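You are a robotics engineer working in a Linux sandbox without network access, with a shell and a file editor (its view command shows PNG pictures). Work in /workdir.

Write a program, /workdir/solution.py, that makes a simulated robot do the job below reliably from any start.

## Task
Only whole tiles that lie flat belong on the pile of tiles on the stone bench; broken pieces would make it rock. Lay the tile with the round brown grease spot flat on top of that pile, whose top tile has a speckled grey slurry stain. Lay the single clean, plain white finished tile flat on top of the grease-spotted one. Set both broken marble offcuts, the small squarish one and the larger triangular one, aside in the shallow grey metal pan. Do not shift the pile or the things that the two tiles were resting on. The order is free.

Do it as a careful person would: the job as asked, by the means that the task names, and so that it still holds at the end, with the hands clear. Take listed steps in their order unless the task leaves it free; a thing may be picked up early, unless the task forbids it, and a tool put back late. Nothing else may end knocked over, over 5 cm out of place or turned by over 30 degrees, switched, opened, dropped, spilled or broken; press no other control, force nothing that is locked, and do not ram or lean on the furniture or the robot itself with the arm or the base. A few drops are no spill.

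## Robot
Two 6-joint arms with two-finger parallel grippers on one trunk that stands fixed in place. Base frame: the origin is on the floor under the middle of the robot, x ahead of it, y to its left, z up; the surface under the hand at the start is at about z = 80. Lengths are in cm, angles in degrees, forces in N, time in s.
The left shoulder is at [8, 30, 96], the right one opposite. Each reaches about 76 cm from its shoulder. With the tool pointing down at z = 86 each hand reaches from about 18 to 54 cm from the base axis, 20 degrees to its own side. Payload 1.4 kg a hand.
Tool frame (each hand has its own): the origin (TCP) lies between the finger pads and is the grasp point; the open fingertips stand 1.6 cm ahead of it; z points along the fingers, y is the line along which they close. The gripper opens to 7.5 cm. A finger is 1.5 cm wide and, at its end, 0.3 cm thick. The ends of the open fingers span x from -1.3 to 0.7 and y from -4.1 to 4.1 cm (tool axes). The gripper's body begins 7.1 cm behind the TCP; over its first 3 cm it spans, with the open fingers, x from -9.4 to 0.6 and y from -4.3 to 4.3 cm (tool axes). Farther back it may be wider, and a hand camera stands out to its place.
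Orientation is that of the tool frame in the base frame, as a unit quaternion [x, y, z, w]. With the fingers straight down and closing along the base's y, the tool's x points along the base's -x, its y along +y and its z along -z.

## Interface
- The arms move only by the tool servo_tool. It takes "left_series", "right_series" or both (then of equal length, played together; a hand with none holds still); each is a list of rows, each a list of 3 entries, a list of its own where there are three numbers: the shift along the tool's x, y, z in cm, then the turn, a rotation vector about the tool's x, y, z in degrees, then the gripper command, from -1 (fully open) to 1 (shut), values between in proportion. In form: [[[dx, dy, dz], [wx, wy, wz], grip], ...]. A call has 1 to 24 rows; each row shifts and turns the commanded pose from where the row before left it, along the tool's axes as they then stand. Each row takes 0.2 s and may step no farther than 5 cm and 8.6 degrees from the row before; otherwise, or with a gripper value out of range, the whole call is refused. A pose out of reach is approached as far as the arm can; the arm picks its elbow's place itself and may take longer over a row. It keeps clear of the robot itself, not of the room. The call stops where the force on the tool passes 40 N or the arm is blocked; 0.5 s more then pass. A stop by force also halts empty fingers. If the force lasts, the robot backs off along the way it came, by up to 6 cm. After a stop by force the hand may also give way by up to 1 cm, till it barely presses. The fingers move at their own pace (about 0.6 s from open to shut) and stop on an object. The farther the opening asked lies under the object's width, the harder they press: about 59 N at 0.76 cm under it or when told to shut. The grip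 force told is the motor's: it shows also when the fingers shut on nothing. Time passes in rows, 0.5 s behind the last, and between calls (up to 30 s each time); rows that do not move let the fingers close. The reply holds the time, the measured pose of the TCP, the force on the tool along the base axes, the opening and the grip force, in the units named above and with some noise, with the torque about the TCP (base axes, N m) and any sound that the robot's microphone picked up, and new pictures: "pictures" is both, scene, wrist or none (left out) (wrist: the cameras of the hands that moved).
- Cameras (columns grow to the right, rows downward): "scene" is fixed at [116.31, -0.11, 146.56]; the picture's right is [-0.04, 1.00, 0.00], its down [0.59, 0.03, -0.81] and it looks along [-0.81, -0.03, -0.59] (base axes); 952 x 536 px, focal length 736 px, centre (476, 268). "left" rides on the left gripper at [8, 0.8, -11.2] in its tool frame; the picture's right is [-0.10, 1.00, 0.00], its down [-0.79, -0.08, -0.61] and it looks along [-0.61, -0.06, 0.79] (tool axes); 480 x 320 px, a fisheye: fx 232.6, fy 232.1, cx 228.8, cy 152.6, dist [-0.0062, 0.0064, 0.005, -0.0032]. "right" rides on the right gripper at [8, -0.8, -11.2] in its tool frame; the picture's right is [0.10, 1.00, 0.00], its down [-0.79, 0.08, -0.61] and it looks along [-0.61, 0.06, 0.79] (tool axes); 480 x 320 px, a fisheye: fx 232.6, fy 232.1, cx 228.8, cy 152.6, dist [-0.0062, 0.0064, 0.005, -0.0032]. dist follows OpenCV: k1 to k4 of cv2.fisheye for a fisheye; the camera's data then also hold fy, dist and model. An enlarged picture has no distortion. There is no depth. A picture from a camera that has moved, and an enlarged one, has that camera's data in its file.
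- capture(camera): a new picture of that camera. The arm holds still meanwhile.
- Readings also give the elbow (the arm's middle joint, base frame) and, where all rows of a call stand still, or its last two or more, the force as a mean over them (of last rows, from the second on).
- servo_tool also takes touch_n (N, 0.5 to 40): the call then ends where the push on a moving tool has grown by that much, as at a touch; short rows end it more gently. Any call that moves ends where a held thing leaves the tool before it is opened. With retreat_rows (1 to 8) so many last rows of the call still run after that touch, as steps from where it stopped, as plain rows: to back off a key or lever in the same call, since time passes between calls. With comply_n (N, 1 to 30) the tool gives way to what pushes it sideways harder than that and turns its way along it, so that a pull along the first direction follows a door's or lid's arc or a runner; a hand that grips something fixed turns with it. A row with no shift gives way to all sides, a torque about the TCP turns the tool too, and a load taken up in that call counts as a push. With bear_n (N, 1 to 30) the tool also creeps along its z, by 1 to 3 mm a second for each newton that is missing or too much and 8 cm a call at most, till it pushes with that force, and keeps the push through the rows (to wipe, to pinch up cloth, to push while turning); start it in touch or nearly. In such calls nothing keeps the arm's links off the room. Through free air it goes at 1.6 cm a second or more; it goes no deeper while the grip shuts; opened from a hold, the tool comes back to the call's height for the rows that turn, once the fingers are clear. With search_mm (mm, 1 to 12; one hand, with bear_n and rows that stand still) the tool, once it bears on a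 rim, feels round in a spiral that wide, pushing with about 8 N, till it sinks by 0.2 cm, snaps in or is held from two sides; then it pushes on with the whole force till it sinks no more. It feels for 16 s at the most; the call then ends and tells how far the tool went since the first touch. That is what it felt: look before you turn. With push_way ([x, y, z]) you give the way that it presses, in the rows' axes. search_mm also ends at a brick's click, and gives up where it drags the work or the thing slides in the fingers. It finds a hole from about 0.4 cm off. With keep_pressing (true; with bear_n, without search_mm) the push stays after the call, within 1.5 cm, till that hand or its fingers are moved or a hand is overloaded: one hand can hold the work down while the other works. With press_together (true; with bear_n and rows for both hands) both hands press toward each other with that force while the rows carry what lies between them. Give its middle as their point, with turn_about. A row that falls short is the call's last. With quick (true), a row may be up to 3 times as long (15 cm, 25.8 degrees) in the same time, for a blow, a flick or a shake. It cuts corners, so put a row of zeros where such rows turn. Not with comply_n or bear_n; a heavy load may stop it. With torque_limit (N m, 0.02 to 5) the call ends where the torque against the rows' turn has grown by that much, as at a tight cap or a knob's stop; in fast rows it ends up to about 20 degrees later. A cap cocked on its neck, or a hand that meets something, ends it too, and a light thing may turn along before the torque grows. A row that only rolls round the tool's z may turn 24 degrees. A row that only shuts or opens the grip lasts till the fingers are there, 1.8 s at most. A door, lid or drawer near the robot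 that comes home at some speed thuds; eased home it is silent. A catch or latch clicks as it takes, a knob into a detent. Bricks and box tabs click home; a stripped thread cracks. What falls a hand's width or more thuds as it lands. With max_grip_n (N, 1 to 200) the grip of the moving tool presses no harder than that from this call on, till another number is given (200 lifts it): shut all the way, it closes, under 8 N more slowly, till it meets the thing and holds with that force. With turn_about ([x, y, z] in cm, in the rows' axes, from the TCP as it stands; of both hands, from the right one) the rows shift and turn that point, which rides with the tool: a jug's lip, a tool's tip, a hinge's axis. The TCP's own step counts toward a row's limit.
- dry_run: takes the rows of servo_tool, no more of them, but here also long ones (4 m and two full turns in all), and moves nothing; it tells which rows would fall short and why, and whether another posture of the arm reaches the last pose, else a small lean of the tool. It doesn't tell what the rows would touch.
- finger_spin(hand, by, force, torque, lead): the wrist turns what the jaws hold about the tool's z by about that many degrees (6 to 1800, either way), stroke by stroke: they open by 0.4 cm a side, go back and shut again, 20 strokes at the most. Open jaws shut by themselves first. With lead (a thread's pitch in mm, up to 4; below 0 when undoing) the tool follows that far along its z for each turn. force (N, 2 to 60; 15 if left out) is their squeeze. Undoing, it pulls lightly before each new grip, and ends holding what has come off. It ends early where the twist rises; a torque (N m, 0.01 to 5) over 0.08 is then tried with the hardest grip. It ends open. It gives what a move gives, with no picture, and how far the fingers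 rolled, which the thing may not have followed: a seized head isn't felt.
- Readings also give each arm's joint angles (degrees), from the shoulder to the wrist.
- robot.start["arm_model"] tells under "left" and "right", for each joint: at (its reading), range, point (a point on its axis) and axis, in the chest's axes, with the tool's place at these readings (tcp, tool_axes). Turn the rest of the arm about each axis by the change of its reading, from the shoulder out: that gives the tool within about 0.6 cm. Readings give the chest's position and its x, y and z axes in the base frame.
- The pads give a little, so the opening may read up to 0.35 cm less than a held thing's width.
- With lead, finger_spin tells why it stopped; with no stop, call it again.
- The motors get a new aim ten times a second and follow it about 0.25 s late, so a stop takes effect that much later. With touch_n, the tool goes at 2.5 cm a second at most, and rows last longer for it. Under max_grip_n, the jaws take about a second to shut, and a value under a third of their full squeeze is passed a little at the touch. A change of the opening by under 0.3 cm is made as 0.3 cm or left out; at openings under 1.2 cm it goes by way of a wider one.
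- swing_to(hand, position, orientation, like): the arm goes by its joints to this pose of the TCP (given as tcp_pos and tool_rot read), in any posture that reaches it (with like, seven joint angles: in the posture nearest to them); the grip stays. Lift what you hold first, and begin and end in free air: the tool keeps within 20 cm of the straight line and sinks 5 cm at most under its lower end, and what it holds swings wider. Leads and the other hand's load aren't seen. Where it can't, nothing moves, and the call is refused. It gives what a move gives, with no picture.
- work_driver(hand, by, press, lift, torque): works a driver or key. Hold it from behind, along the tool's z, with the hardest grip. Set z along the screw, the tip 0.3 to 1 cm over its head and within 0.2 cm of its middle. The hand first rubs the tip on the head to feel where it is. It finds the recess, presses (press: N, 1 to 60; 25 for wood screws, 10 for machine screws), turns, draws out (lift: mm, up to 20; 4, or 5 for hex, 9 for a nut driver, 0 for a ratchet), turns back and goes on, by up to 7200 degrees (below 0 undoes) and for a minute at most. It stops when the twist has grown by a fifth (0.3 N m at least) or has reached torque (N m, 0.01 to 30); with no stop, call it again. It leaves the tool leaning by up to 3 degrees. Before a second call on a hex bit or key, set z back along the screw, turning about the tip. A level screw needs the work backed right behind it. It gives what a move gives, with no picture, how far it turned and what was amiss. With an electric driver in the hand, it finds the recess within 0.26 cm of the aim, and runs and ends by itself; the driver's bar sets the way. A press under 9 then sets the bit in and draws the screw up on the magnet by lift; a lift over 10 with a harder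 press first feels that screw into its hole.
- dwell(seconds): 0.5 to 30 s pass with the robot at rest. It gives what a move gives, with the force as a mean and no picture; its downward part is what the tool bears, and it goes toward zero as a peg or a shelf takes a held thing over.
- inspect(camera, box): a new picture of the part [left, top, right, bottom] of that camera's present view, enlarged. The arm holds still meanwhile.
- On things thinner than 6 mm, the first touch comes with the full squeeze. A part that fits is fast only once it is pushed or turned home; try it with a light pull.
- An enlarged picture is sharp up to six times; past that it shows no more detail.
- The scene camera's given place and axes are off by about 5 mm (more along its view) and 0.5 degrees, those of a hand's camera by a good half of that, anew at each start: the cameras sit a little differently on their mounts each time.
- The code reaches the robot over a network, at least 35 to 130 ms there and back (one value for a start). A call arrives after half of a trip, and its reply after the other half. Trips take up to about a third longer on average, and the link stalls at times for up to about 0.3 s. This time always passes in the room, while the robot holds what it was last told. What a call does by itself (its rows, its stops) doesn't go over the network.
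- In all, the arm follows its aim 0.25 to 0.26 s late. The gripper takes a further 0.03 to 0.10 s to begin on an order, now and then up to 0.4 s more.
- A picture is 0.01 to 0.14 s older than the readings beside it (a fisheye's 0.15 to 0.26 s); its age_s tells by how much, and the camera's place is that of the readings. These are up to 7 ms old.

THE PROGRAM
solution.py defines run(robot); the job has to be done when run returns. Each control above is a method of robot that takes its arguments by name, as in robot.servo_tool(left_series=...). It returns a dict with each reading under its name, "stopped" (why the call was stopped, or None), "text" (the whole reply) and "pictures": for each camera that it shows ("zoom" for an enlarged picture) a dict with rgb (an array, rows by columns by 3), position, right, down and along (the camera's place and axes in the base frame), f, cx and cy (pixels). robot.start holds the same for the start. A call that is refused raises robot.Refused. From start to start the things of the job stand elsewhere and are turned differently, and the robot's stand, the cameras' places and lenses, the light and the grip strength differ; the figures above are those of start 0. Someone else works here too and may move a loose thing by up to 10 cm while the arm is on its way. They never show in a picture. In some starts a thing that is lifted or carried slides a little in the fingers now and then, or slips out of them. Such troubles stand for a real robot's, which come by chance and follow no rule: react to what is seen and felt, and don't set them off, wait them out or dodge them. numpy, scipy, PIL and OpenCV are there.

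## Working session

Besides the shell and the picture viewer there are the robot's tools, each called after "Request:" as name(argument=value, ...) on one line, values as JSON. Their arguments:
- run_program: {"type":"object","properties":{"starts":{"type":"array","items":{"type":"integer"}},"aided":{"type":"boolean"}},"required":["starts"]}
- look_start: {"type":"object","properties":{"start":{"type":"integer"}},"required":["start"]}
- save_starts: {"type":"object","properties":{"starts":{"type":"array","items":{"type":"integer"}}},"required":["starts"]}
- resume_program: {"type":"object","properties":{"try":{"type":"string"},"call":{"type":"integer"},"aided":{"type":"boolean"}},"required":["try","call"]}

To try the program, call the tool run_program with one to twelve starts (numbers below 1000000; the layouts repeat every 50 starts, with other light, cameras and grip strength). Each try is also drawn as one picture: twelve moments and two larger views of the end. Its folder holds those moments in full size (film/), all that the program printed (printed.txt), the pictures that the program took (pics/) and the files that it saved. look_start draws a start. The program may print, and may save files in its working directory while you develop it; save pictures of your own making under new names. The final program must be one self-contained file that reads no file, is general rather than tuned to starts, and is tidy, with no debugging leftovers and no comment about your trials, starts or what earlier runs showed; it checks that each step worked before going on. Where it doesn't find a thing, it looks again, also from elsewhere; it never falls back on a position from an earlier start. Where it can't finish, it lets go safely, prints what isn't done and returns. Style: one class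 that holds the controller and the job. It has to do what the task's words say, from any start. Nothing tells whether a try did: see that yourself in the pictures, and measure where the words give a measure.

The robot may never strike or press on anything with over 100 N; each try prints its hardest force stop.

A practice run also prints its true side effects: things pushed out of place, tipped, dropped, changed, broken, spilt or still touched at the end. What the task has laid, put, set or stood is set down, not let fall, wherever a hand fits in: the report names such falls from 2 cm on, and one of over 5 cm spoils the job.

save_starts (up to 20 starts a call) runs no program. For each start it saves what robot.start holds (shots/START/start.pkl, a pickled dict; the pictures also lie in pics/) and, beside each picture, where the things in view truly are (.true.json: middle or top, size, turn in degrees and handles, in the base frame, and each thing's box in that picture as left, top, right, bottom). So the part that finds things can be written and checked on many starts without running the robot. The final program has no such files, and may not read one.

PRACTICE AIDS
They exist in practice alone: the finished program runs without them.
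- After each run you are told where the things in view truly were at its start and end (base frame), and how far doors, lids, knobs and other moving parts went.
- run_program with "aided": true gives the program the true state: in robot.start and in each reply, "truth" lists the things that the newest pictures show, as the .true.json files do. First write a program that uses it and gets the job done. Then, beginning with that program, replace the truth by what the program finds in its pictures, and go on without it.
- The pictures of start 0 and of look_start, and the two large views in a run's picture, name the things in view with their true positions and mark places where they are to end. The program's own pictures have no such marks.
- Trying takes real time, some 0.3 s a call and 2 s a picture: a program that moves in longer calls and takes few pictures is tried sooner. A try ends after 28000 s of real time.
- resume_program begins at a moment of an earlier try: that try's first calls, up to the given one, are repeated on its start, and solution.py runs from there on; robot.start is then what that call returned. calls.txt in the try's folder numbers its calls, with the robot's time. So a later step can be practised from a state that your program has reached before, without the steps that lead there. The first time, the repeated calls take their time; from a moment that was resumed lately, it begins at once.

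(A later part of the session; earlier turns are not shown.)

```bash
cd /workdir; cat src/00_head.py src/10_kin.py src/20_est.py
```

```text
"""Lay two whole tiles on the pile and set two offcuts aside in the pan.

The tiles are wider than the jaws, so each is pinched by its faces where it overhangs
its support, laid on the pile with the pinched end overhanging, and pushed flush.
The offcuts are picked up from above.

One Kalman filter holds the places of all things and the errors of the arms and cameras;
every picture updates it by matching the things' edges.  Lengths are in cm, angles in
degrees, and a pose is a 4 x 4 matrix in the base frame.
"""
from collections import Counter
from itertools import product
from types import SimpleNamespace as Record

import cv2
import numpy as np
from scipy.ndimage import gaussian_filter, gaussian_filter1d, map_coordinates, maximum_filter, maximum_filter1d
from scipy.spatial.transform import Rotation

HANDS = ("left", "right")
SIDES = {"left": 1, "right": -1}
JOINTS = [0, 1, 3, 4, 5, 6]
UP = np.array([0.0, 0.0, 1.0])
BENCH = 80.0
SLAB = 1.0
OPEN = 7.5
ROW = (4.9, 8.5)


def rectangle(length, width):
    return np.array([[1, 1], [-1, 1], [-1, -1], [1, -1]]) * [length / 2, width / 2]


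# Outlines run anticlockwise about a thing's origin, which is the middle of its top face.
TILE = rectangle(15.0, 12.0)
PAN = rectangle(16.7, 12.7)
PAN_HEIGHT, PAN_FLOOR, PAN_WALL = 2.2, 0.2, 0.4
RACK = rectangle(15.0, 16.4)
WHEEL = 5.0 * np.array([[np.cos(a), np.sin(a)] for a in np.arange(24) * np.pi / 12])
OFFCUTS = {
    "triangular offcut": np.array([[-4.68, -1.63], [5.22, -1.63], [-0.54, 3.26]]),
    "small offcut": np.array([[-1.71, -1.23], [1.96, -1.23], [1.47, 1.62], [-1.99, 0.78]]),
}
TILES = ("grease-spotted tile", "finished tile")
TILE_MASS, OFFCUT_MASS = 0.49, 0.05
TIPS = np.arange(0, 15.1, 2.5)
RUN_UP = 2.5
RAKE = 1.4
TRUNK = (rectangle(22.0, 90.0), 0.0, 93.0)
UNSURVEYED = (rectangle(60.0, 120.0) + [65, 0], BENCH, BENCH + 15)

# The part of the bench that is searched for loose things, and the places (with yaw and pitch)
# from which the left hand looks over it; the right hand's are their mirror images.
WITHIN_REACH = (20, 64, -54, 46)
TILE_REGION = (28, 84, -50, 56)
OUTLOOKS = [((44, 20, 28), -10, 62), ((37, 9, 23), -25, 79), ((34, 30, 21), 0, 85), ((30, 44, 22), 30, 75)]

# The score from which a match counts as that offcut; small outlines are more easily mimicked.
LIKENESS = {"triangular offcut": 0.68, "small offcut": 0.83}

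# The share of a thing's visible edges that must be found for it to count as seen.
FOUND = 0.55

# How often in all the job may be taken up anew.
ATTEMPTS = 24

# A finger is a wedge-shaped plate.  By tool z: its far edge in x, and its thickness.
FINGER_Z = [-6.7, -4.9, -4.4, -3.6, -1.0, 1.6]
FINGER_X = [-9.4, -9.4, -7.0, -5.5, -3.0, -0.55]
FINGER_THICK = [2.3, 2.3, 2.0, 1.6, 0.7, 0.3]
FINGER_EDGE = 0.6
FINGER_TIP = 1.6

# Degrees that each joint's motor yields per N m, and by which friction holds the joint back.
SOFTNESS = np.array([0.72, 0.72, 0.72, 5.7, 5.7, 5.7])
FRICTION = np.array([0.15, 0.55, 0.35, 0.2, 0.2, 0.2])

# Standard deviations that the filter starts with.
ARM_DOUBT = [1.5] * 6 + [0.1, 0.15, 0.4, 0.5, 0.8] + [0.6] * 3 + [0.7] * 3 + [0.15] * 3
ARM_GIVE = [0.05, 0.05, 0.5, 0.7, 0.5]
DRIFT_DOUBT = [0.15] * 3 + [0.3] * 3
MOUNT_DOUBT = [0.25] * 3 + [0.3] * 3
SCENE_DOUBT = [0.7] * 3 + [0.5] * 3


# ------------------------------------------------------------------ geometry

def turn(vector):
    """Rotation matrices of rotation vectors."""
    vector = np.array(vector, float)
    matrix = Rotation.from_rotvec(vector.reshape(-1, 3), degrees=True).as_matrix()
    return matrix.reshape(vector.shape + (3,))


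def pose(position=(0, 0, 0), rotation=np.eye(3)):
    position, rotation = np.asarray(position, float), np.asarray(rotation)
    result = np.zeros(np.broadcast_shapes(position.shape[:-1], rotation.shape[:-2]) + (4, 4))
    result[..., :3, :3], result[..., :3, 3], result[..., 3, 3] = rotation, position, 1.0
    return result


def hand_pose(position, yaw, pitch, roll=0):
    """A tool that points to the yaw and dips by the pitch; unrolled, its jaws close sideways."""
    yaw, pitch, roll = (np.array(angle)[..., None] for angle in (yaw, pitch, roll))
    return pose(position, turn(yaw * UP) @ turn((90 + pitch) * [0, 1, 0]) @ turn(roll * UP))


def place(poses):
    return poses[..., :3, 3]


def axes(poses):
    return poses[..., :3, :3]


def heading(poses):
    return np.degrees(np.arctan2(poses[..., 1, 0], poses[..., 0, 0]))


def apply(poses, points):
    return points @ np.swapaxes(axes(poses), -1, -2) + place(poses)[..., None, :]


def shifted(poses, shift):
    return pose(place(poses) + shift, axes(poses))


def nudged(poses, step):
    """Poses shifted and turned about their own origins by six-vectors in base axes."""
    return pose(place(poses) + step[..., :3], turn(step[..., 3:]) @ axes(poses))


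def levelled(where):
    """A tile's pose laid level, with its x axis pointing away from the robot."""
    return pose(place(where), turn(((heading(where) + 90) % 180 - 90) * UP))


def tipped(where, pivot, angle):
    """A tile's pose with the near end raised about a line on its underside, at x = pivot."""
    hinge = pose([pivot, 0, -SLAB])
    return where @ hinge @ pose(rotation=turn([0, angle, 0])) @ np.linalg.inv(hinge)


def step_between(start, end):
    """The six-vector by which start must be nudged to become end."""
    rotation = axes(end) @ np.swapaxes(axes(start), -1, -2)
    vector = Rotation.from_matrix(rotation.reshape(-1, 3, 3)).as_rotvec(degrees=True)
    return np.concatenate([place(end) - place(start), vector.reshape(rotation.shape[:-1])], -1)


def lever(arm):
    """How a nudge of one pose moves another that rides on it at the given offset."""
    matrix = np.eye(6)
    matrix[:3, 3:] = np.radians(np.cross(np.eye(3), arm)).T
    return matrix


def norm(vectors):
    return np.linalg.norm(vectors, axis=-1)


def unit(vectors):
    return vectors / (norm(vectors)[..., None] + 1e-9)


def at_height(outline, z):
    return np.concatenate([outline, np.full(outline.shape[:-1] + (1,), float(z))], -1)


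def around(where, reach):
    """The square region about a pose, as its bounds in x and y."""
    x, y, _ = place(where)
    return x - reach, x + reach, y - reach, y + reach


def outward(outline):
    """Outward normals of an outline's sides."""
    sides = unit(np.roll(outline, -1, 0) - outline)
    return np.stack([sides[:, 1], -sides[:, 0]], -1)


def outside(outline, points):
    """How far points lie outside a convex outline; below zero inside."""
    normals = outward(outline)
    return (points[..., :2] @ normals.T - (normals * outline).sum(1)).max(-1)


def distance(solid, points):
    """Signed distance of points from an upright prism (outline, bottom, top)."""
    outline, bottom, top = solid
    beside = outside(outline, points)
    over = np.maximum(points[..., 2] - top, bottom - points[..., 2])
    return (np.hypot(np.maximum(beside, 0), np.maximum(over, 0))
            + np.minimum(np.maximum(beside, over), 0))


def pixels(picture, camera, points):
    """Where points show in a picture taken from the camera pose."""
    local = (points - place(camera)) @ axes(camera)
    if "dist" in picture:
        radius = norm(local[..., :2]) + 1e-9
        angle = np.arctan2(radius, local[..., 2])
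        bend = 1 + sum(k * angle ** (2 * i + 2) for i, k in enumerate(picture["dist"]))
        scale = np.where(angle < 1.08, angle * bend, 9.0) / radius
    else:
        scale = 1 / np.maximum(local[..., 2], 1e-3)
    focal = [picture["f"], picture.get("fy", picture["f"])]
    return local[..., :2] * scale[..., None] * focal + [picture["cx"] - 0.5, picture["cy"] - 0.5]


def in_frame(image, spots, border=3):
    return ((spots > border) & (spots < np.array(image.shape[1::-1]) - 1 - border)).all(-1)


def sample(image, spots):
    return map_coordinates(image, [spots[..., 1], spots[..., 0]], order=1, mode="nearest")


class Setback(Exception):
    """A step did not work out and has to be tried anew."""


class TileJob:
    """The controller of both arms and the job that they do."""

    def __init__(self, robot):
        self.robot = robot
        self.reply = robot.start
        self.random = np.random.default_rng(0)
        self.state, self.doubt = np.zeros(0), np.zeros((0, 0))
        self.scene_slot = self.new_slot(SCENE_DOUBT)
        self.scene = robot.start["pictures"]["scene"]
        self.arms = {hand: self.describe_arm(hand) for hand in HANDS}
        self.things = {}
        self.stacked = []
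        self.setbacks = Counter()

    @property
    def top(self):
        """The name of the pile's uppermost tile that lies flush."""
        return ("pile", *self.stacked)[-1]

    # -------------------------------------------------------------- kinematics

    def describe_arm(self, hand):
        start = self.robot.start
        model = start["arm_model"][hand]
        chest = pose(start["chest position"], np.transpose(start["chest axes"]))
        arm = Record(
            at=np.array(model["at"])[JOINTS],
            limits=np.array(model["range"])[JOINTS],
            points=apply(chest, np.array(model["point"])[JOINTS]),
            axes=unit(np.array(model["axis"])[JOINTS] @ axes(chest).T),
            tool=chest @ pose(model["tcp"], Rotation.from_matrix(
                np.transpose(model["tool_axes"])).as_matrix()),
            slot=self.new_slot(ARM_DOUBT + DRIFT_DOUBT),
            mount_slot=self.new_slot(MOUNT_DOUBT),
            opening=OPEN, load=None, borne=0.0, lead=np.zeros(6), seen_at=self.reading(hand))
        self.state[arm.slot[6:11]] = ARM_GIVE
        reach = np.linalg.lstsq(np.c_[arm.axes[4], -arm.axes[5]],
                                arm.points[5] - arm.points[4], rcond=None)[0]
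        wrist = arm.points[4] + reach[0] * arm.axes[4]
        arm.wrist = (wrist - place(arm.tool)) @ axes(arm.tool)
        arm.links = norm(np.diff([*arm.points[1:4], wrist], axis=0))
        pointing = arm.tool[:3, 2]
        arm.signs = np.sign([arm.axes[0, 2], 1, 1, 1,
                             arm.axes[4] @ np.cross(pointing, arm.axes[1]),
                             arm.axes[5] @ pointing])
        arm.zero = arm.at - arm.signs * self.link_angles(arm, arm.tool)
        arm.mount = np.linalg.inv(self.reading(hand)) @ self.stated_camera(start["pictures"][hand])
        return arm

    @staticmethod
    def link_angles(arm, tools):
        """Closed-form angles between the links; not a number where out of reach."""
        wrist = place(tools) + axes(tools) @ arm.wrist - arm.points[0]
        swing = np.arctan2(wrist[..., 1], wrist[..., 0])
        ahead = np.stack([np.cos(swing), np.sin(swing), 0 * swing], -1)
        side = np.cross(UP, ahead)
        along_side = np.einsum("...i,...ij->...j", side, axes(tools))
        pitch = np.arctan2((tools[..., :3, 2] * ahead).sum(-1), tools[..., 2, 2])
        pitch = (pitch + np.pi / 2) % (2 * np.pi) - np.pi / 2
        upper, fore, last = arm.links
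        shoulder = arm.points[1] - arm.points[0]
        out = norm(wrist[..., :2]) - norm(shoulder[:2]) - last * np.sin(pitch)
        high = wrist[..., 2] - shoulder[2] - last * np.cos(pitch)
        cosine = (out ** 2 + high ** 2 - upper ** 2 - fore ** 2) / (2 * upper * fore)
        elbow = np.arccos(np.where(np.abs(cosine) < 1, cosine, np.nan))
        lift = np.arctan2(out, high) - np.arctan2(fore * np.sin(elbow), upper + fore * np.cos(elbow))
        return np.degrees(np.stack([
            swing, lift, elbow, pitch - lift - elbow,
            np.arcsin(np.clip(along_side[..., 2], -1, 1)),
            np.arctan2(along_side[..., 0], along_side[..., 1])], -1))

    def joints_for(self, hand, tools):
        arm = self.arms[hand]
        return arm.zero + arm.signs * self.link_angles(arm, tools)

    def forward(self, hand, joints):
        """Tool poses, and the joints' points and axes, at these joint angles."""
        arm = self.arms[hand]
        moved, points, directions = pose(np.zeros(joints.shape[:-1] + (3,))), [], []
        for i, (point, axis) in enumerate(zip(arm.points, arm.axes)):
            points.append(axes(moved) @ point + place(moved))
            directions.append(axes(moved) @ axis)
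            rotation = turn(axis * (joints[..., i:i + 1] - arm.at[i]))
            moved = moved @ pose(point - rotation @ point, rotation)
        return moved @ arm.tool, np.stack(points, -2), np.stack(directions, -2)

    def leeway(self, hand, tools, tiles=None):
        """Degrees that the joints have to spare when the hand is truly at these poses, also
        while they bear tiles at the given poses."""
        low, high = self.arms[hand].limits.T + [[0, 0, 28, 0, 12, 0], [0, 0, 0, 0, -12, 0]]
        readings = self.to_reading(hand, tools)
        aims = [self.joints_for(hand, readings)]
        if tiles is not None:
            aims.append(aims[0] - SOFTNESS * self.strains(hand, readings, (TILE_MASS, place(tiles)))[2])
        return np.nan_to_num(np.minimum(aims - low, high - aims).min((0, -1)), nan=-90)

    def stretch(self, hand, tools):
        """A cost for reaching far out, where the joints' friction and give tell most."""
        return 0.6 * np.maximum(norm((place(tools) - self.arms[hand].points[0])[..., :2]) - 54, 0)

    # -------------------------------------------------------------- readings and their errors

    def reading(self, hand):
        rotation = Rotation.from_quat(self.reply[hand + "_tool_rot"]).as_matrix()
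        return pose(self.reply[hand + "_tcp_pos"], rotation)

    def width(self, hand):
        return self.reply[hand + "_width"]

    def strains(self, hand, tools, burden=None):
        """How a degree at each joint nudges the tool, and the joints' torques in N m from the
        arm's own weight and from its load or a supposed burden (mass, centre)."""
        arm = self.arms[hand]
        joints = self.joints_for(hand, tools)
        _, points, directions = self.forward(hand, np.where(np.isnan(joints), arm.at, joints))
        swings = np.radians(np.cross(directions, place(tools)[..., None, :] - points))

        def torques(link, mass, centre):
            moments = np.cross(centre[..., None, :] - points, -0.0981 * mass * UP)
            return (moments * directions).sum(-1) * (np.arange(6) <= link)

        own = (torques(1, 1.5, points[..., 1:3, :].mean(-2)) + torques(2, 1.0, points[..., 2:4, :].mean(-2))
               + torques(3, 0.9, place(tools @ pose(arm.wrist)))
               + torques(5, 0.7, place(tools @ pose([-4.4, 0, -8.5]))))
        if burden is None and arm.load:
            burden = arm.borne * arm.load.mass, place(tools @ arm.load.pose)
        load = torques(5, *burden) if burden else 0 * own
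        return np.concatenate([swings, directions], -1), own, load

    def error_basis(self, hand, tools):
        """How each of an arm's error terms nudges the tool: joint offsets, give under weight,
        the place of the arm's foot, the place of the TCP and a slow drift."""
        swings, own, load = self.strains(hand, tools)
< truncated lines 357-395 >
... thing.slot] = 0, 0
        self.doubt[thing.slot, thing.slot] = np.square(deviations)

    def loosen(self, thing, deviations):
        """Allow that a thing has moved a little; a held one turns about the TCP."""
        gain = (lever(place(thing.pose)) if thing.holder else np.eye(6)) * deviations
        self.doubt[np.ix_(thing.slot, thing.slot)] += gain @ gain.T

    def add_thing(self, name, kind, outline, height, where, deviations, mass=0.0):
        slot = self.things[name].slot if name in self.things else self.new_slot(deviations)
        thing = Record(name=name, kind=kind, outline=outline, height=height, pose=where,
                       slot=slot, mass=mass, holder=None)
        self.things[name] = thing
        self.set_doubt(thing, deviations)
        return thing

    def where(self, thing):
        return thing.pose if thing.holder is None else self.tool(thing.holder) @ thing.pose

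    def age_drift(self, hand):
        """The farther an arm has moved, the less is known of its drift."""
        arm, now = self.arms[hand], self.reading(hand)
        step = step_between(arm.seen_at, now)
        keep = np.exp(-(norm(step[:3]) + 0.3 * norm(step[3:]) + 0.5) / 25)
        drift = arm.slot[-6:]
        self.state[drift] *= keep
        self.doubt[drift] *= keep
        self.doubt[:, drift] *= keep
        self.doubt[drift, drift] += (1 - keep ** 2) * np.square(DRIFT_DOUBT)
        arm.seen_at = now

    def hand_gain(self, hand, point):
        """How the filter's state nudges a pose that rides on the hand at this point."""
        gain = np.zeros((6, len(self.state)))
        reading = self.reading(hand)
        gain[:, self.arms[hand].slot] = lever(point - place(reading)) @ self.error_basis(hand, reading)
        return gain

    def thing_gain(self, thing):
        if thing.holder is None:
            gain, frame = np.zeros((6, len(self.state))), np.eye(3)
        else:
            gain = self.hand_gain(thing.holder, place(self.where(thing)))
            frame = axes(self.tool(thing.holder))
        gain[:, thing.slot] = np.kron(np.eye(2), frame)
        return gain

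    @staticmethod
    def stated_camera(picture):
        frame = np.transpose([picture["right"], picture["down"], picture["along"]])
        return pose(picture["position"], Rotation.from_matrix(frame).as_matrix())

    def camera(self, source):
        """Where a camera truly is."""
        if source == "scene":
            return nudged(self.stated_camera(self.scene), self.state[self.scene_slot])
        arm = self.arms[source]
        return self.tool(source) @ nudged(arm.mount, self.state[arm.mount_slot])

    def camera_gain(self, source):
        if source == "scene":
            gain = np.zeros((6, len(self.state)))
            gain[:, self.scene_slot] = np.eye(6)
        else:
            gain = self.hand_gain(source, place(self.camera(source)))
            gain[:, self.arms[source].mount_slot] = np.kron(np.eye(2), axes(self.tool(source)))
        return gain

    def correct(self, change):
        """Add a change to the state; the things' shares go straight into their poses."""
        self.state = self.state + change
        for thing in self.things.values():
            thing.pose = nudged(thing.pose, self.state[thing.slot])
            self.state[thing.slot] = 0

    # -------------------------------------------------------------- matching edges

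    def view(self, source, picture):
        """A picture as channels in which the edges of each kind of thing have about unit contrast."""
        rgb = cv2.GaussianBlur(picture["rgb"].astype(np.float32), (0, 0), 0.6)
        grey = rgb.mean(2)
        tint = np.median(rgb[..., 2]) / np.median(rgb[..., 0])
        wood = (tint * rgb[..., 0] - rgb[..., 2]) / (grey + 25)
        channels = {"marble": grey / 35, "offcut": np.log(grey + 10) / 0.35, "pan": np.log(grey + 10) / 0.12,
                    "rack": np.minimum(wood, 0.35) / 0.1, "wheel": -grey / 14}
        return self.refresh(Record(source=source, picture=picture, reply=self.reply,
                                   rgb=rgb, grey=grey, channels=channels))

    def refresh(self, view):
        """Note in a view where its camera and the arms now are."""
        view.camera = self.camera(view.source)
        view.arms = {hand: self.arm_balls(hand, self.tool(hand), self.width(hand)) for hand in HANDS}
        return view

    def edges(self, thing, eye):
        """The edges of a thing that show from the eye, as start, end and a direction that
        points to the edge's outer side, in the thing's own axes."""
        top, foot = at_height(thing.outline, 0), at_height(thing.outline, -thing.height)
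        normals = at_height(outward(thing.outline), 0)
        facing = ((eye - top) * normals).sum(1) > 0
        found = []
        for i, normal in enumerate(normals):
            j = (i + 1) % len(top)
            if thing.kind != "wheel" and eye[2] > 0.5 and not (thing.kind == "rack" and facing[i]):
                found.append((top[i], top[j], normal))
            if facing[i] and thing.height <= SLAB:
                found.append((foot[i], foot[j], -UP))
                if eye[2] <= 0.5:
                    found.append((top[i], top[j], UP))
            if facing[i] != facing[j] and thing.kind in ("rack", "wheel"):
                found.append((top[j], foot[j] + 1.2 * UP, normals[j if facing[i] else i]))
        return found

    def edge_points(self, view, thing):
        """Points along a thing's edges that nothing hides, each with its edge's directions."""
        where = self.where(thing)
        rows = []
        for start, end, out in self.edges(thing, place(np.linalg.inv(where) @ view.camera)):
            count = int(np.clip(norm(end - start) * 2, 8, 20))
            rows += [(start + share * (end - start), unit(end - start), out)
                     for share in np.linspace(0.08, 0.92, count)]
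        rows = np.array(rows).reshape(-1, 3, 3)
        return rows[self.visible(view, apply(where, rows[:, 0]), thing)]

    def visible(self, view, points, own=None):
        """Which points lie in the picture with no arm and no other thing in front of them."""
        eye = place(view.camera)
        rays, reach = unit(eye - points), norm(eye - points)
        path = points[:, None] + np.geomspace(0.5, 24, 22)[:, None] * rays[:, None]
        within = np.geomspace(0.5, 24, 22) < reach[:, None]
        result = ~in_frame(view.grey, pixels(view.picture, view.camera, points))
        for thing in self.things.values():
            if thing is not own and thing.kind != "pan":
                result |= ((distance(self.prism(thing), path) < 0.02) & within).any(1)
        for hand, (centres, radii) in view.arms.items():
            offsets = centres - eye
            radii = np.where(norm(offsets) < radii + 5, 0, radii + (0.55 if hand == view.source else 1.2))
            depth = -rays @ offsets.T
            miss = np.square(offsets).sum(1) - np.square(depth)
            result |= ((miss < radii ** 2) & (depth > 0) & (depth < reach[:, None])).any(1)
        return ~result

    def edge_profiles(self, view, camera, poses, seen, offsets):
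        """For each edge point: the contrast at pixel offsets across the edge, and how
        nudges of the camera and of the things move the point across it."""
        profiles, slopes, scales = [], [], []
        for k, (where, (thing, rows)) in enumerate(zip(poses, seen)):
            points = apply(where, rows[:, 0])
            spots = pixels(view.picture, camera, points)
            motion = np.stack([pixels(view.picture, camera, points + 0.01 * axis) - spots
                               for axis in np.eye(3)], 1) / 0.01
            along, out = (np.einsum("ni,nij->nj", rows[:, i] @ axes(where).T, motion) for i in (1, 2))
            across = unit(along[:, ::-1] * [1, -1])
            across *= np.sign((across * out).sum(1))[:, None]
            push = np.einsum("nij,nj->ni", motion, across)
            slope = np.zeros((len(points), 6 + 6 * len(seen)))
            slope[:, :6] = -np.c_[push, np.radians(np.cross(points - place(camera), push))]
            slope[:, 6 + 6 * k:12 + 6 * k] = np.c_[push, np.radians(np.cross(points - place(where), push))]
            line = spots[:, None] + offsets[:, None] * across[:, None]
            image = view.channels[thing.kind]
            inner = sample(image, line - across[:, None])
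            profile = inner - sample(image, line + across[:, None])
            if thing.kind in ("marble", "offcut"):
                white = np.clip(inner - 2.6, 0, 1)
                profile = np.where(rows[:, 2, 2:] == 0, profile * white, np.abs(profile))
            profiles.append(profile * in_frame(image, line, 1))
            slopes.append(slope)
            scales.append(norm(push))
        return np.concatenate(profiles), np.concatenate(slopes), np.concatenate(scales)

    def best_guess(self, merit, offsets, slopes):
        """Anneal over the filter's uncertainty for the nudges that put most points on edges."""
        _, strength, directions = np.linalg.svd(slopes, full_matrices=False)
        directions = directions[strength > 0.3 * np.sqrt(len(slopes))]
        if not len(directions):
            return np.zeros(slopes.shape[1])
        slopes = slopes @ directions.T
        pitch = offsets[1] - offsets[0]
        crowd = self.random.normal(0, 1.2, (3000, len(directions)))
        crowd[0] = 0
        rows = np.arange(len(slopes))
        for blur in np.geomspace(max(offsets[-1] / 10, 1.0), 0.7, 7):
            soft = gaussian_filter1d(maximum_filter1d(merit, int(blur / pitch) | 1, axis=1),
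                                     blur / pitch, axis=1, mode="constant")
            soft[:, [0, -1]] = 0
            index = np.clip((crowd @ slopes.T - offsets[0]) / pitch + 0.5, 0, len(offsets) - 1).astype(int)
            score = soft[rows, index].sum(1) / 4 - np.square(crowd).sum(1) / 2
            best = crowd[np.argsort(-score)[:60]]
            spread = np.linalg.inv(np.eye(len(directions)) + slopes.T @ slopes / (len(rows) * blur ** 2))
            jumps = self.random.multivariate_normal(np.zeros(len(spread)), spread * 0.4, 1500)
            pairs = best[self.random.integers(60, size=(3, 1500))]
            crowd = np.r_[best, pairs[0] + 0.5 * (pairs[1] - pairs[2]) * (np.arange(1500) % 2)[:, None] + jumps]
        return best[0] @ directions

    def match(self, view, things):
        """Fit the things' edges to a picture.  Gives the fit and, by name, the share of each
        thing's visible edges that was found."""
        camera = view.camera
        seen = [(thing, self.edge_points(view, thing)) for thing in things]
        seen = [(thing, rows) for thing, rows in seen if len(rows) >= 8]
        if not seen:
            return None, {}
        poses = [self.where(thing) for thing, _ in seen]
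        gain = np.concatenate([self.camera_gain(view.source)] + [self.thing_gain(t) for t, _ in seen])
        root = np.linalg.cholesky(gain @ self.doubt @ gain.T + 1e-6 * np.eye(len(gain)))

        def profiles_at(guess, offsets):
            steps = (root @ guess).reshape(-1, 6)
            profiles, slopes, scales = self.edge_profiles(
                view, nudged(camera, steps[0]), nudged(np.array(poses), steps[1:]), seen, offsets)
            return profiles, slopes @ root, scales

        guess = np.zeros(len(gain))
        reach = np.clip(3.5 * norm(profiles_at(guess, np.zeros(1))[1]).max(), 5, 90)
        offsets = np.arange(-reach, reach, 0.5)
        profiles, slopes, _ = profiles_at(guess, offsets)
        worth = np.concatenate([np.where(rows[:, 2, 2] < 0, 0.4, 1.0) for _, rows in seen])
        guess = self.best_guess(worth[:, None] * np.tanh(np.maximum(profiles - 0.1, 0)), offsets, slopes)
        slack = np.concatenate([np.full(len(rows), 0.12 if thing.kind in ("rack", "wheel") else 0.03)
                                for thing, rows in seen])
        for window in (5.0, 3.5, 2.5, 2.0, 2.0):
            offsets = np.arange(-window, window + 0.01, 0.125)
            profiles, slopes, scales = profiles_at(guess, offsets)
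            peaks = (profiles[:, 1:-1] >= profiles[:, :-2]) & (profiles[:, 1:-1] > profiles[:, 2:])
            merit = peaks * np.tanh(profiles[:, 1:-1]) * np.exp(-np.square(offsets[1:-1] / window))
            index = merit.argmax(1)
            miss = offsets[index + 1]
            found = (merit.max(1) > 0) & (profiles[np.arange(len(miss)), index + 1] > 0.3)
            noise = np.hypot(0.35, slack * scales)
            change = np.zeros(len(guess))
            for _ in range(4):
                rest = miss - slopes @ change
                weight = found / (1 + np.square(rest / (noise * window / 1.5))) / (8 * noise ** 2)
                information = np.eye(len(guess)) + (slopes.T * weight) @ slopes
                change = np.linalg.solve(information, (slopes.T * weight) @ miss - guess)
            guess = guess + change
        found &= np.abs(miss - slopes @ change) < np.maximum(2 * noise, 1.0)
        shares = {}
        for (thing, rows), hits in zip(seen, np.split(found, np.cumsum([len(r) for _, r in seen]))):
            level = rows[:, 2, 2] == 0
            shares[thing.name] = max(hits.mean(), hits[level].mean() if level.sum() >= 12 else 0)
        return Record(gain=gain, root=root, guess=guess, information=information), shares

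    def observe(self, view, things, need=FOUND):
        """Update the filter with those of the things that the picture shows where they are
        expected.  Gives, by name, the share of edges found; hidden things are left out."""
        if view.source != "scene":
            self.age_drift(view.source)
        self.refresh(view)
        result, things = {}, list(things)
        while things:
            fit, shares = self.match(view, things)
            result.update(shares)
            if not shares:
                break
            worst = min(shares, key=shares.get)
            if shares[worst] >= need:
                link = self.doubt @ np.linalg.solve(fit.root, fit.gain).T
                self.doubt -= link @ (np.eye(len(fit.guess)) - np.linalg.inv(fit.information)) @ link.T
                self.correct(link @ fit.guess)
                self.refresh(view)
                break
            things = [thing for thing in things if thing.name != worst]
        return result

    def take_in(self, view):
        """Observe all that a picture shows: the tiles together, then each other thing by itself."""
        covered = ("pile", *self.stacked)[:-1]
        things = [thing for name, thing in self.things.items() if name != "pan" and name not in covered]
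        tiles = [thing for thing in things if thing.name in ("pile", *TILES) and thing.holder is None]
        shares = self.observe(view, tiles)
        for thing in things:
            if thing.name not in ("pile", *TILES) or thing.holder:
                shares.update(self.observe(view, [thing]))
        return shares
```

```bash
cd /workdir; cat src/30_find.py src/40_space.py
```

```text
    # -------------------------------------------------------------- finding things

    def from_above(self, view, kind, z, region, cell):
        """A channel redrawn as a map of the plane at height z, with rows along y: the map,
        the cells' places, and which cells the camera sees."""
        grid = np.stack(np.meshgrid(np.arange(*region[:2], cell), np.arange(*region[2:], cell)), -1)
        spots = pixels(view.picture, view.camera, at_height(grid, z)).astype(np.float32)
        flat = cv2.remap(view.channels[kind], spots[..., 0], spots[..., 1], cv2.INTER_LINEAR,
                         borderMode=cv2.BORDER_REPLICATE)
        coarse = at_height(grid[::3, ::3], z)
        shown = self.visible(view, coarse.reshape(-1, 3)).reshape(coarse.shape[:2])
        return flat, grid, shown.repeat(3, 0).repeat(3, 1)[:len(grid), :grid.shape[1]]

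    def score_map(self, view, kind, outline, z, region, cell, yaws, unseen=0.15):
        """How well an outline at height z fits at each cell: the score, its yaw and the cell's
        place.  It scores by its weakest sides, so that a blotch or a corner does not pass."""
        flat, grid, shown = self.from_above(view, kind, z, region, cell)
        flat = cv2.GaussianBlur(flat, (0, 0), 0.7)
        pad = int(norm(outline).max() / cell) + 3
        rows, columns = flat.shape

        def moved(image, step):
            matrix = np.float32([[1, 0, -step[0]], [0, 1, -step[1]]])
            return cv2.warpAffine(image, matrix, (columns, rows), borderMode=cv2.BORDER_REPLICATE)

        def along(padded, spots):
            corners = np.round(spots / cell).astype(int) + pad
            return sum(padded[j:j + rows, i:i + columns] for i, j in corners) / len(corners)

        cover = np.pad(shown.astype(np.float32), pad)
        best, best_yaw = np.zeros(flat.shape, np.float32), np.zeros(flat.shape)
        for yaw in yaws:
            corners = outline @ turn(yaw * UP)[:2, :2].T
            score = np.ones(flat.shape, np.float32)
            for start, end, normal in zip(corners, np.roll(corners, -1, 0), outward(corners)):
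                if kind == "pan":
                    inner, outer = moved(flat, -1.2 / cell * normal), moved(flat, 1.2 / cell * normal)
                    contrast = np.tanh((inner + outer) / 2 - np.abs(inner - outer) / 4 - flat)
                else:
                    inner, outer = moved(flat, -1.5 * normal), moved(flat, 1.5 * normal)
                    contrast = np.tanh(inner - outer) * np.clip(inner - 2.6, 0, 1)
                spots = start + np.linspace(0.12, 0.88, 14 if kind == "pan" else 8)[:, None] * (end - start)
                side = along(np.pad(contrast * shown, pad), spots) + unseen * (1 - along(cover, spots))
                score *= np.maximum(side, 0.01)
            best_yaw[score > best] = yaw
            best = np.maximum(best, score)
        return best ** (1 / len(outline)), best_yaw, at_height(grid, z)

    def search(self, views, *arguments, **options):
        """The best place for an outline in any of the views, as (score, pose)."""
        found = []
        for view in views:
            scores, yaws, places = self.score_map(view, *arguments, **options)
            index = np.unravel_index(scores.argmax(), scores.shape)
            found.append((scores[index], pose(places[index], turn(yaws[index] * UP))))
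        return max(found, key=lambda fit: fit[0])

    def tile_faces(self, views, heights):
        """The three places on which the views agree best that a tile's top face lies there."""
        total, strongest, yaws = 0.0, 0.0, 0.0
        for view in views:
            scores, yaw, places = map(np.array, zip(*(self.score_map(
                view, "marble", TILE, z, TILE_REGION, 0.4, range(0, 180, 6)) for z in heights)))
            total = total + gaussian_filter(maximum_filter(scores ** 2, (2, 7, 7)), (0.6, 2.5, 2.5), mode="nearest")
            yaws, strongest = np.where(scores > strongest, yaw, yaws), np.maximum(scores, strongest)
        found = []
        for _ in range(3):
            index = np.unravel_index(total.argmax(), total.shape)
            offsets = places - places[index]
            yaw = yaws.ravel()[(strongest * (norm(offsets) < 2.5)).argmax()]
            found.append(pose(places[index], turn(yaw * UP)))
            total[norm(offsets[..., :2]) < 11] = 0
        return found

    def stain(self, views, face):
        """How much darker in blue a face's middle is than its border, by the sharpest views."""
        grid = np.array(list(product(np.linspace(-6.3, 6.3, 43), np.linspace(-4.8, 4.8, 33))))
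        points, total, weights = apply(face.pose, at_height(grid, 0)), 0.0, 1e-9
        for view in views:
            shown = self.visible(view, points, face)
            middle, border = shown[norm(grid) < 3], shown[norm(grid) > 5]
            if middle.mean() > 0.8 and border.mean() > 0.3:
                spots = pixels(view.picture, view.camera, points)
                blue = sample(view.rgb[..., 2], spots)
                weight = np.linalg.eigvalsh(np.cov(spots.T))[0]
                total += weight * (1 - np.percentile(blue[norm(grid) < 3][middle], 10)
                                   / np.median(blue[norm(grid) > 5][border]))
                weights += weight
        return total / weights

    def rack_under(self, views, face):
        """How well a wooden rack under the face explains the views, and where it stands."""
        (x, y, top), cell = place(face.pose) - SLAB * UP, 0.4
        wood = other = 0
        for view, z in product(views, (top - 0.8, BENCH + 0.8)):
            flat, grid, shown = self.from_above(view, "rack", z, around(face.pose, 20), cell)
            wood, other = wood + (shown & (flat > 1)), other + (shown & (flat <= 1))
        evidence = np.clip((wood - 2.0 * other) / (wood + other + 1), -1, 1).astype(np.float32)
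        found = []
        for yaw in heading(levelled(face.pose)) + np.array([0, -6, 6, -12, 12]):
            kernel = outside(RACK, (grid - [x, y])[22:-21, 22:-21] @ turn(yaw * UP)[:2, :2]) < 0
            score = cv2.filter2D(evidence, -1, (kernel / kernel.sum()).astype(np.float32))
            score[norm(grid - [x, y]) > 9] = -1
            index = np.unravel_index(score.argmax(), score.shape)
            found.append((score[index], pose([*grid[index], top], turn(yaw * UP))))
        return max(found, key=lambda fit: fit[0])

    def fit_faces(self, views, need):
        """Add the three tile faces, and go through the views again with the readings of their
        time to place the faces exactly.  False, and all is undone, unless they are borne out."""
        present, before, shares = self.reply, (self.state, self.doubt), {}
        for number, where in enumerate(self.tile_faces(views, np.arange(BENCH + 1, BENCH + 19, 1.5))):
            self.add_thing(number, "marble", TILE, SLAB, where, [1.2, 1.2, 1.4, 0.05, 0.05, 4], TILE_MASS)
        for view, face in product(views, self.things.values()):
            self.reply = view.reply
            shares.setdefault(face.name, []).extend(self.observe(view, [face]).values())
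        self.reply = present
        if all(seen and np.median(seen) > need for seen in shares.values()):
            return True
        self.things, (self.state, self.doubt) = {}, before
        return False

    def name_tiles(self, views):
        """Tell the three faces apart by their stains and by what they lie on, and add the supports."""
        faces = list(self.things.values())
        stains = {face.name: self.stain(views, face) for face in faces}
        racks = {face.name: self.rack_under(views, face) for face in faces}
        clean, *stained = sorted(faces, key=lambda face: stains[face.name])
        pile, spotted = sorted(stained, key=lambda face: stains[face.name] + max(racks[face.name][0], 0) / 2)
        self.things = {}
        for face, name in ((spotted, TILES[0]), (clean, TILES[1])):
            (score, rack), top = racks[face.name], place(face.pose)[2] - SLAB
            if score > 0.1:
                self.add_thing(name + " support", "rack", RACK, top - BENCH, rack, [1.1, 1.1, 0.1, 0.05, 0.05, 4])
            else:
                self.add_thing(name + " support", "wheel", WHEEL, top - BENCH, shifted(face.pose, -SLAB * UP),
                               [0.9, 0.9, 0.05, 0.05, 0.05, 0.05])
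            face.name, self.things[name] = name, face
        pile.name, pile.height, self.things["pile"] = "pile", place(pile.pose)[2] - BENCH, pile

    def find_pan(self, views):
        """Search the views for the pan.  True if it was found."""
        score, where = self.search(views, "pan", PAN, BENCH + PAN_HEIGHT / 2, WITHIN_REACH, 0.25, range(0, 180, 3))
        if score > 0.55:
            self.add_thing("pan", "pan", PAN, PAN_HEIGHT, shifted(where, PAN_HEIGHT / 2 * UP), [0.4] * 6)
        return score > 0.55

    def confirm_pan(self, view):
        """Whether a close view, which may show only a part of the pan, bears its place out."""
        pan = self.things["pan"]
        score, where = self.search([view], "pan", PAN, BENCH + PAN_HEIGHT / 2, around(pan.pose, 13), 0.2,
                                   heading(pan.pose) + np.arange(-6, 7, 1.5), unseen=0.5)
        where = shifted(where, PAN_HEIGHT / 2 * UP)
        if score > 0.62 and norm(place(where) - place(pan.pose)) < 2:
            pan.pose = where
            return True
        return False

    def find_offcut(self, name, views):
        """Search the views for an offcut, if need be also upside down.  True if it was found."""
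        self.things.pop(name, None)
        fits = []
        for outline in (OFFCUTS[name], OFFCUTS[name][::-1] * [-1, 1]):
            if not fits or fits[0][0] < 0.9:
                score, where = self.search(views, "marble", outline, BENCH + SLAB, WITHIN_REACH, 0.2, range(0, 360, 6))
                fits.append((score - 0.04 * len(fits), where, outline))
        score, where, outline = max(fits, key=lambda fit: fit[0])
        if score > LIKENESS[name]:
            self.add_thing(name, "offcut", outline, SLAB, where, [0.9, 0.9, 0.1, 0.05, 0.05, 5], OFFCUT_MASS)
        return name in self.things

    def find_tile(self, name, views):
        """Search for a tile on its support, on the bench and on the pile.  True if it was found."""
        self.things.pop(name, None)
        for base in (self.things[name + " support"], None, self.things[self.top]):
            z, region = (place(base.pose)[2], around(base.pose, 18)) if base else (BENCH, TILE_REGION)
            score, where = self.search(views, "marble", TILE, z + SLAB, region, 0.4, range(0, 180, 4))
            if score > 0.75 and (base is None or outside(self.prism(base)[0], place(where)) < 0):
                self.add_thing(name, "marble", TILE, SLAB, where, [0.8, 0.8, 0.3, 1, 1, 4], TILE_MASS)
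                return True
        return False

    def sweep(self, higher=0):
        """Views of the bench from several places of each empty hand, and then from the scene
        camera with those hands out of the way.  After a setback the places vary a little."""
        empty = [hand for hand in HANDS if self.arms[hand].load is None]
        for hand, ((x, y, z), yaw, pitch) in product(empty, OUTLOOKS):
            x, y = (x, y) + self.random.uniform(-3, 3, 2) * any(self.setbacks.values())
            outlook = hand_pose([x, y * SIDES[hand], BENCH + z + higher], yaw * SIDES[hand], pitch - 2.5 * higher)
            self.make_room_for(hand)
            if self.clearance(hand, outlook, OPEN) > 1 and self.leeway(hand, outlook) > 0:
                self.travel(hand, outlook)
                yield self.capture(hand)
        for hand in empty:
            self.rest(hand)
        yield self.capture("scene")

    def survey(self):
        """Find the pile, the two tiles and what they rest on, the pan and the offcuts."""
        self.things, views = {}, []
        for hand in HANDS:
            tool = self.tool(hand)
            self.reach(hand, shifted(tool, [-2, 0, BENCH + 20 - place(tool)[2]]), pace=3)
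        for higher, need in ((0, 0.75), (6, FOUND)):
            views += self.sweep(higher)
            if self.fit_faces(views, need):
                break
        else:
            raise Setback("the pile and the two tiles were not all found")
        zooms = [(self.zoom_view(face), face) for face in self.things.values()]
        self.name_tiles(views + [view for view, face in zooms if view and self.observe(view, [face])])
        self.find_pan(views)
        for name in OFFCUTS:
            self.find_offcut(name, views)
        self.watch([self.things[name + " support"] for name in TILES])

    def review(self):
        """Look everything over, and search for what is not where it was."""
        loose = {**dict.fromkeys(OFFCUTS, self.find_offcut), **dict.fromkeys(TILES, self.find_tile)}
        for name in loose.keys() & self.things.keys():
            self.loosen(self.things[name], [0.3, 0.3, 0, 0, 0, 2])
        for higher in (0, 6):
            views, votes = [], dict.fromkeys(loose, 0)
            for view in self.sweep(higher):
                views.append(view)
                for name, share in self.take_in(view).items():
                    votes[name] = votes.get(name, 0) + (1 if share >= FOUND else -0.6)
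            found = [self.find_pan(views)]
            found += [votes[name] > 0 or name in self.stacked or find(name, views) for name, find in loose.items()]
            if all(found):
                break
        if self.stacked:
            top = self.things[self.stacked.pop()]
            if self.is_flush(top, 1.5) and (votes[top.name] > 0 or top.name == TILES[0]):
                self.stacked.append(top.name)

    # -------------------------------------------------------------- free space

    def prism(self, thing):
        where = self.where(thing)
        top = place(where)[2]
        return apply(where, at_height(thing.outline, 0))[:, :2], top - thing.height, top

    @staticmethod
    def rim(slab):
        """Points along the lower edges of a tile or offcut, in its own axes."""
        sides = np.roll(slab.outline, 1, 0) - slab.outline
        return at_height(np.concatenate([slab.outline + share * sides for share in np.arange(6) / 6]), -SLAB)

    @staticmethod
    def finger_points(opening):
        points = []
        for z in [*np.arange(FINGER_TIP, -5, -0.65), FINGER_Z[0]]:
            spread = np.linspace(FINGER_EDGE, np.interp(z, FINGER_Z, FINGER_X), 3 + int(FINGER_TIP - z))
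            depth = opening / 2 + np.array([0, np.interp(z, FINGER_Z, FINGER_THICK)])
            points += [[x, side * y, z] for x, y, side in product(spread, depth, (-1, 1))]
        return np.array(points)

    def arm_balls(self, hand, tools, opening):
        """The arm as balls (centres, radii); the fingers come first, as bare points."""
        fingers = self.finger_points(opening)
        rail = list(product(np.linspace(-8.4, -0.4, 5), np.linspace(-3.2, 3.2, 5), [-8.0]))
        barrel = [[-4.4, 0, z] for z in (-11, -14, -17, -20)]
        stalk = [[x, 0, -11.4] for x in (0, 2, 4, 6)] + [place(self.arms[hand].mount)]
        local = np.concatenate([fingers, rail, barrel, [[-8.2, 0, -10]], stalk])
        radii = [0.0] * len(fingers) + [1.3] * len(rail) + [3.3] * 4 + [2.0] + [0.8] * 4 + [1.9]
        joints = self.joints_for(hand, tools)
        _, points, _ = self.forward(hand, np.where(np.isnan(joints), self.arms[hand].at, joints))
        shares = np.linspace(0, 0.8, 5)[:, None]
        links = [points[..., i:i + 1, :] * (1 - shares) + points[..., i + 1:i + 2, :] * shares for i in (1, 2)]
        centres = np.concatenate([apply(tools, local), links[0][..., 2:, :], links[1], points[..., 3:5, :]], -2)
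        return centres, np.array(radii + [4.5] * 8 + [4.0] * 2)

    def solids(self, skip):
        """Prisms for the robot's trunk and for the things that stand on the bench."""
        found = [TRUNK] if "pile" in self.things else [TRUNK, UNSURVEYED]
        for thing in self.things.values():
            if thing.holder is not None or thing.name in skip:
                continue
            outline, bottom, top = self.prism(thing)
            middle = outline.mean(0)
            if thing.kind == "pan":
                outer, inner = (middle + scale * (outline - middle) for scale in (1.03, 0.92))
                found += [(np.array([outer[i - 1], outer[i], inner[i], inner[i - 1]]), bottom, top)
                          for i in range(4)]
            else:
                found.append((outline, bottom, top))
            if thing.kind == "rack":
                found.append((middle + 1.08 * (outline - middle), bottom, bottom + 2))
        return found

    def clearance(self, hand, tools, opening, skip=(), load=None):
        """How far the arm and its load stay from everything but the things to skip, with the
        hand at these poses and the other one, if empty, at rest.  The fingers are allowed
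        closer than the rest of the arm."""
        centres, radii = self.arm_balls(hand, tools, opening)
        bulky = radii > 0
        if load is not None:
            rim = self.rim(load)
            centres = np.concatenate([centres, apply(tools @ load.pose, rim)], -2)
            radii, bulky = np.pad(radii, (0, len(rim))), np.pad(bulky, (0, len(rim)))
        gaps = centres[..., 2] - BENCH + 1.5 * ~bulky
        for solid in self.solids(skip):
            gaps = np.minimum(gaps, distance(solid, centres))
        other = HANDS[1 - HANDS.index(hand)]
        balls, sizes = self.arm_balls(other, self.tool(other) if self.arms[other].load else self.rest_pose(other), OPEN)
        apart = norm(centres[..., bulky, None, :] - balls[sizes > 1.5]) - sizes[sizes > 1.5] - 6
        gaps[..., bulky] = np.minimum(gaps[..., bulky], apart.min(-1))
        return (gaps - radii - 0.4 * bulky).min(-1)
```

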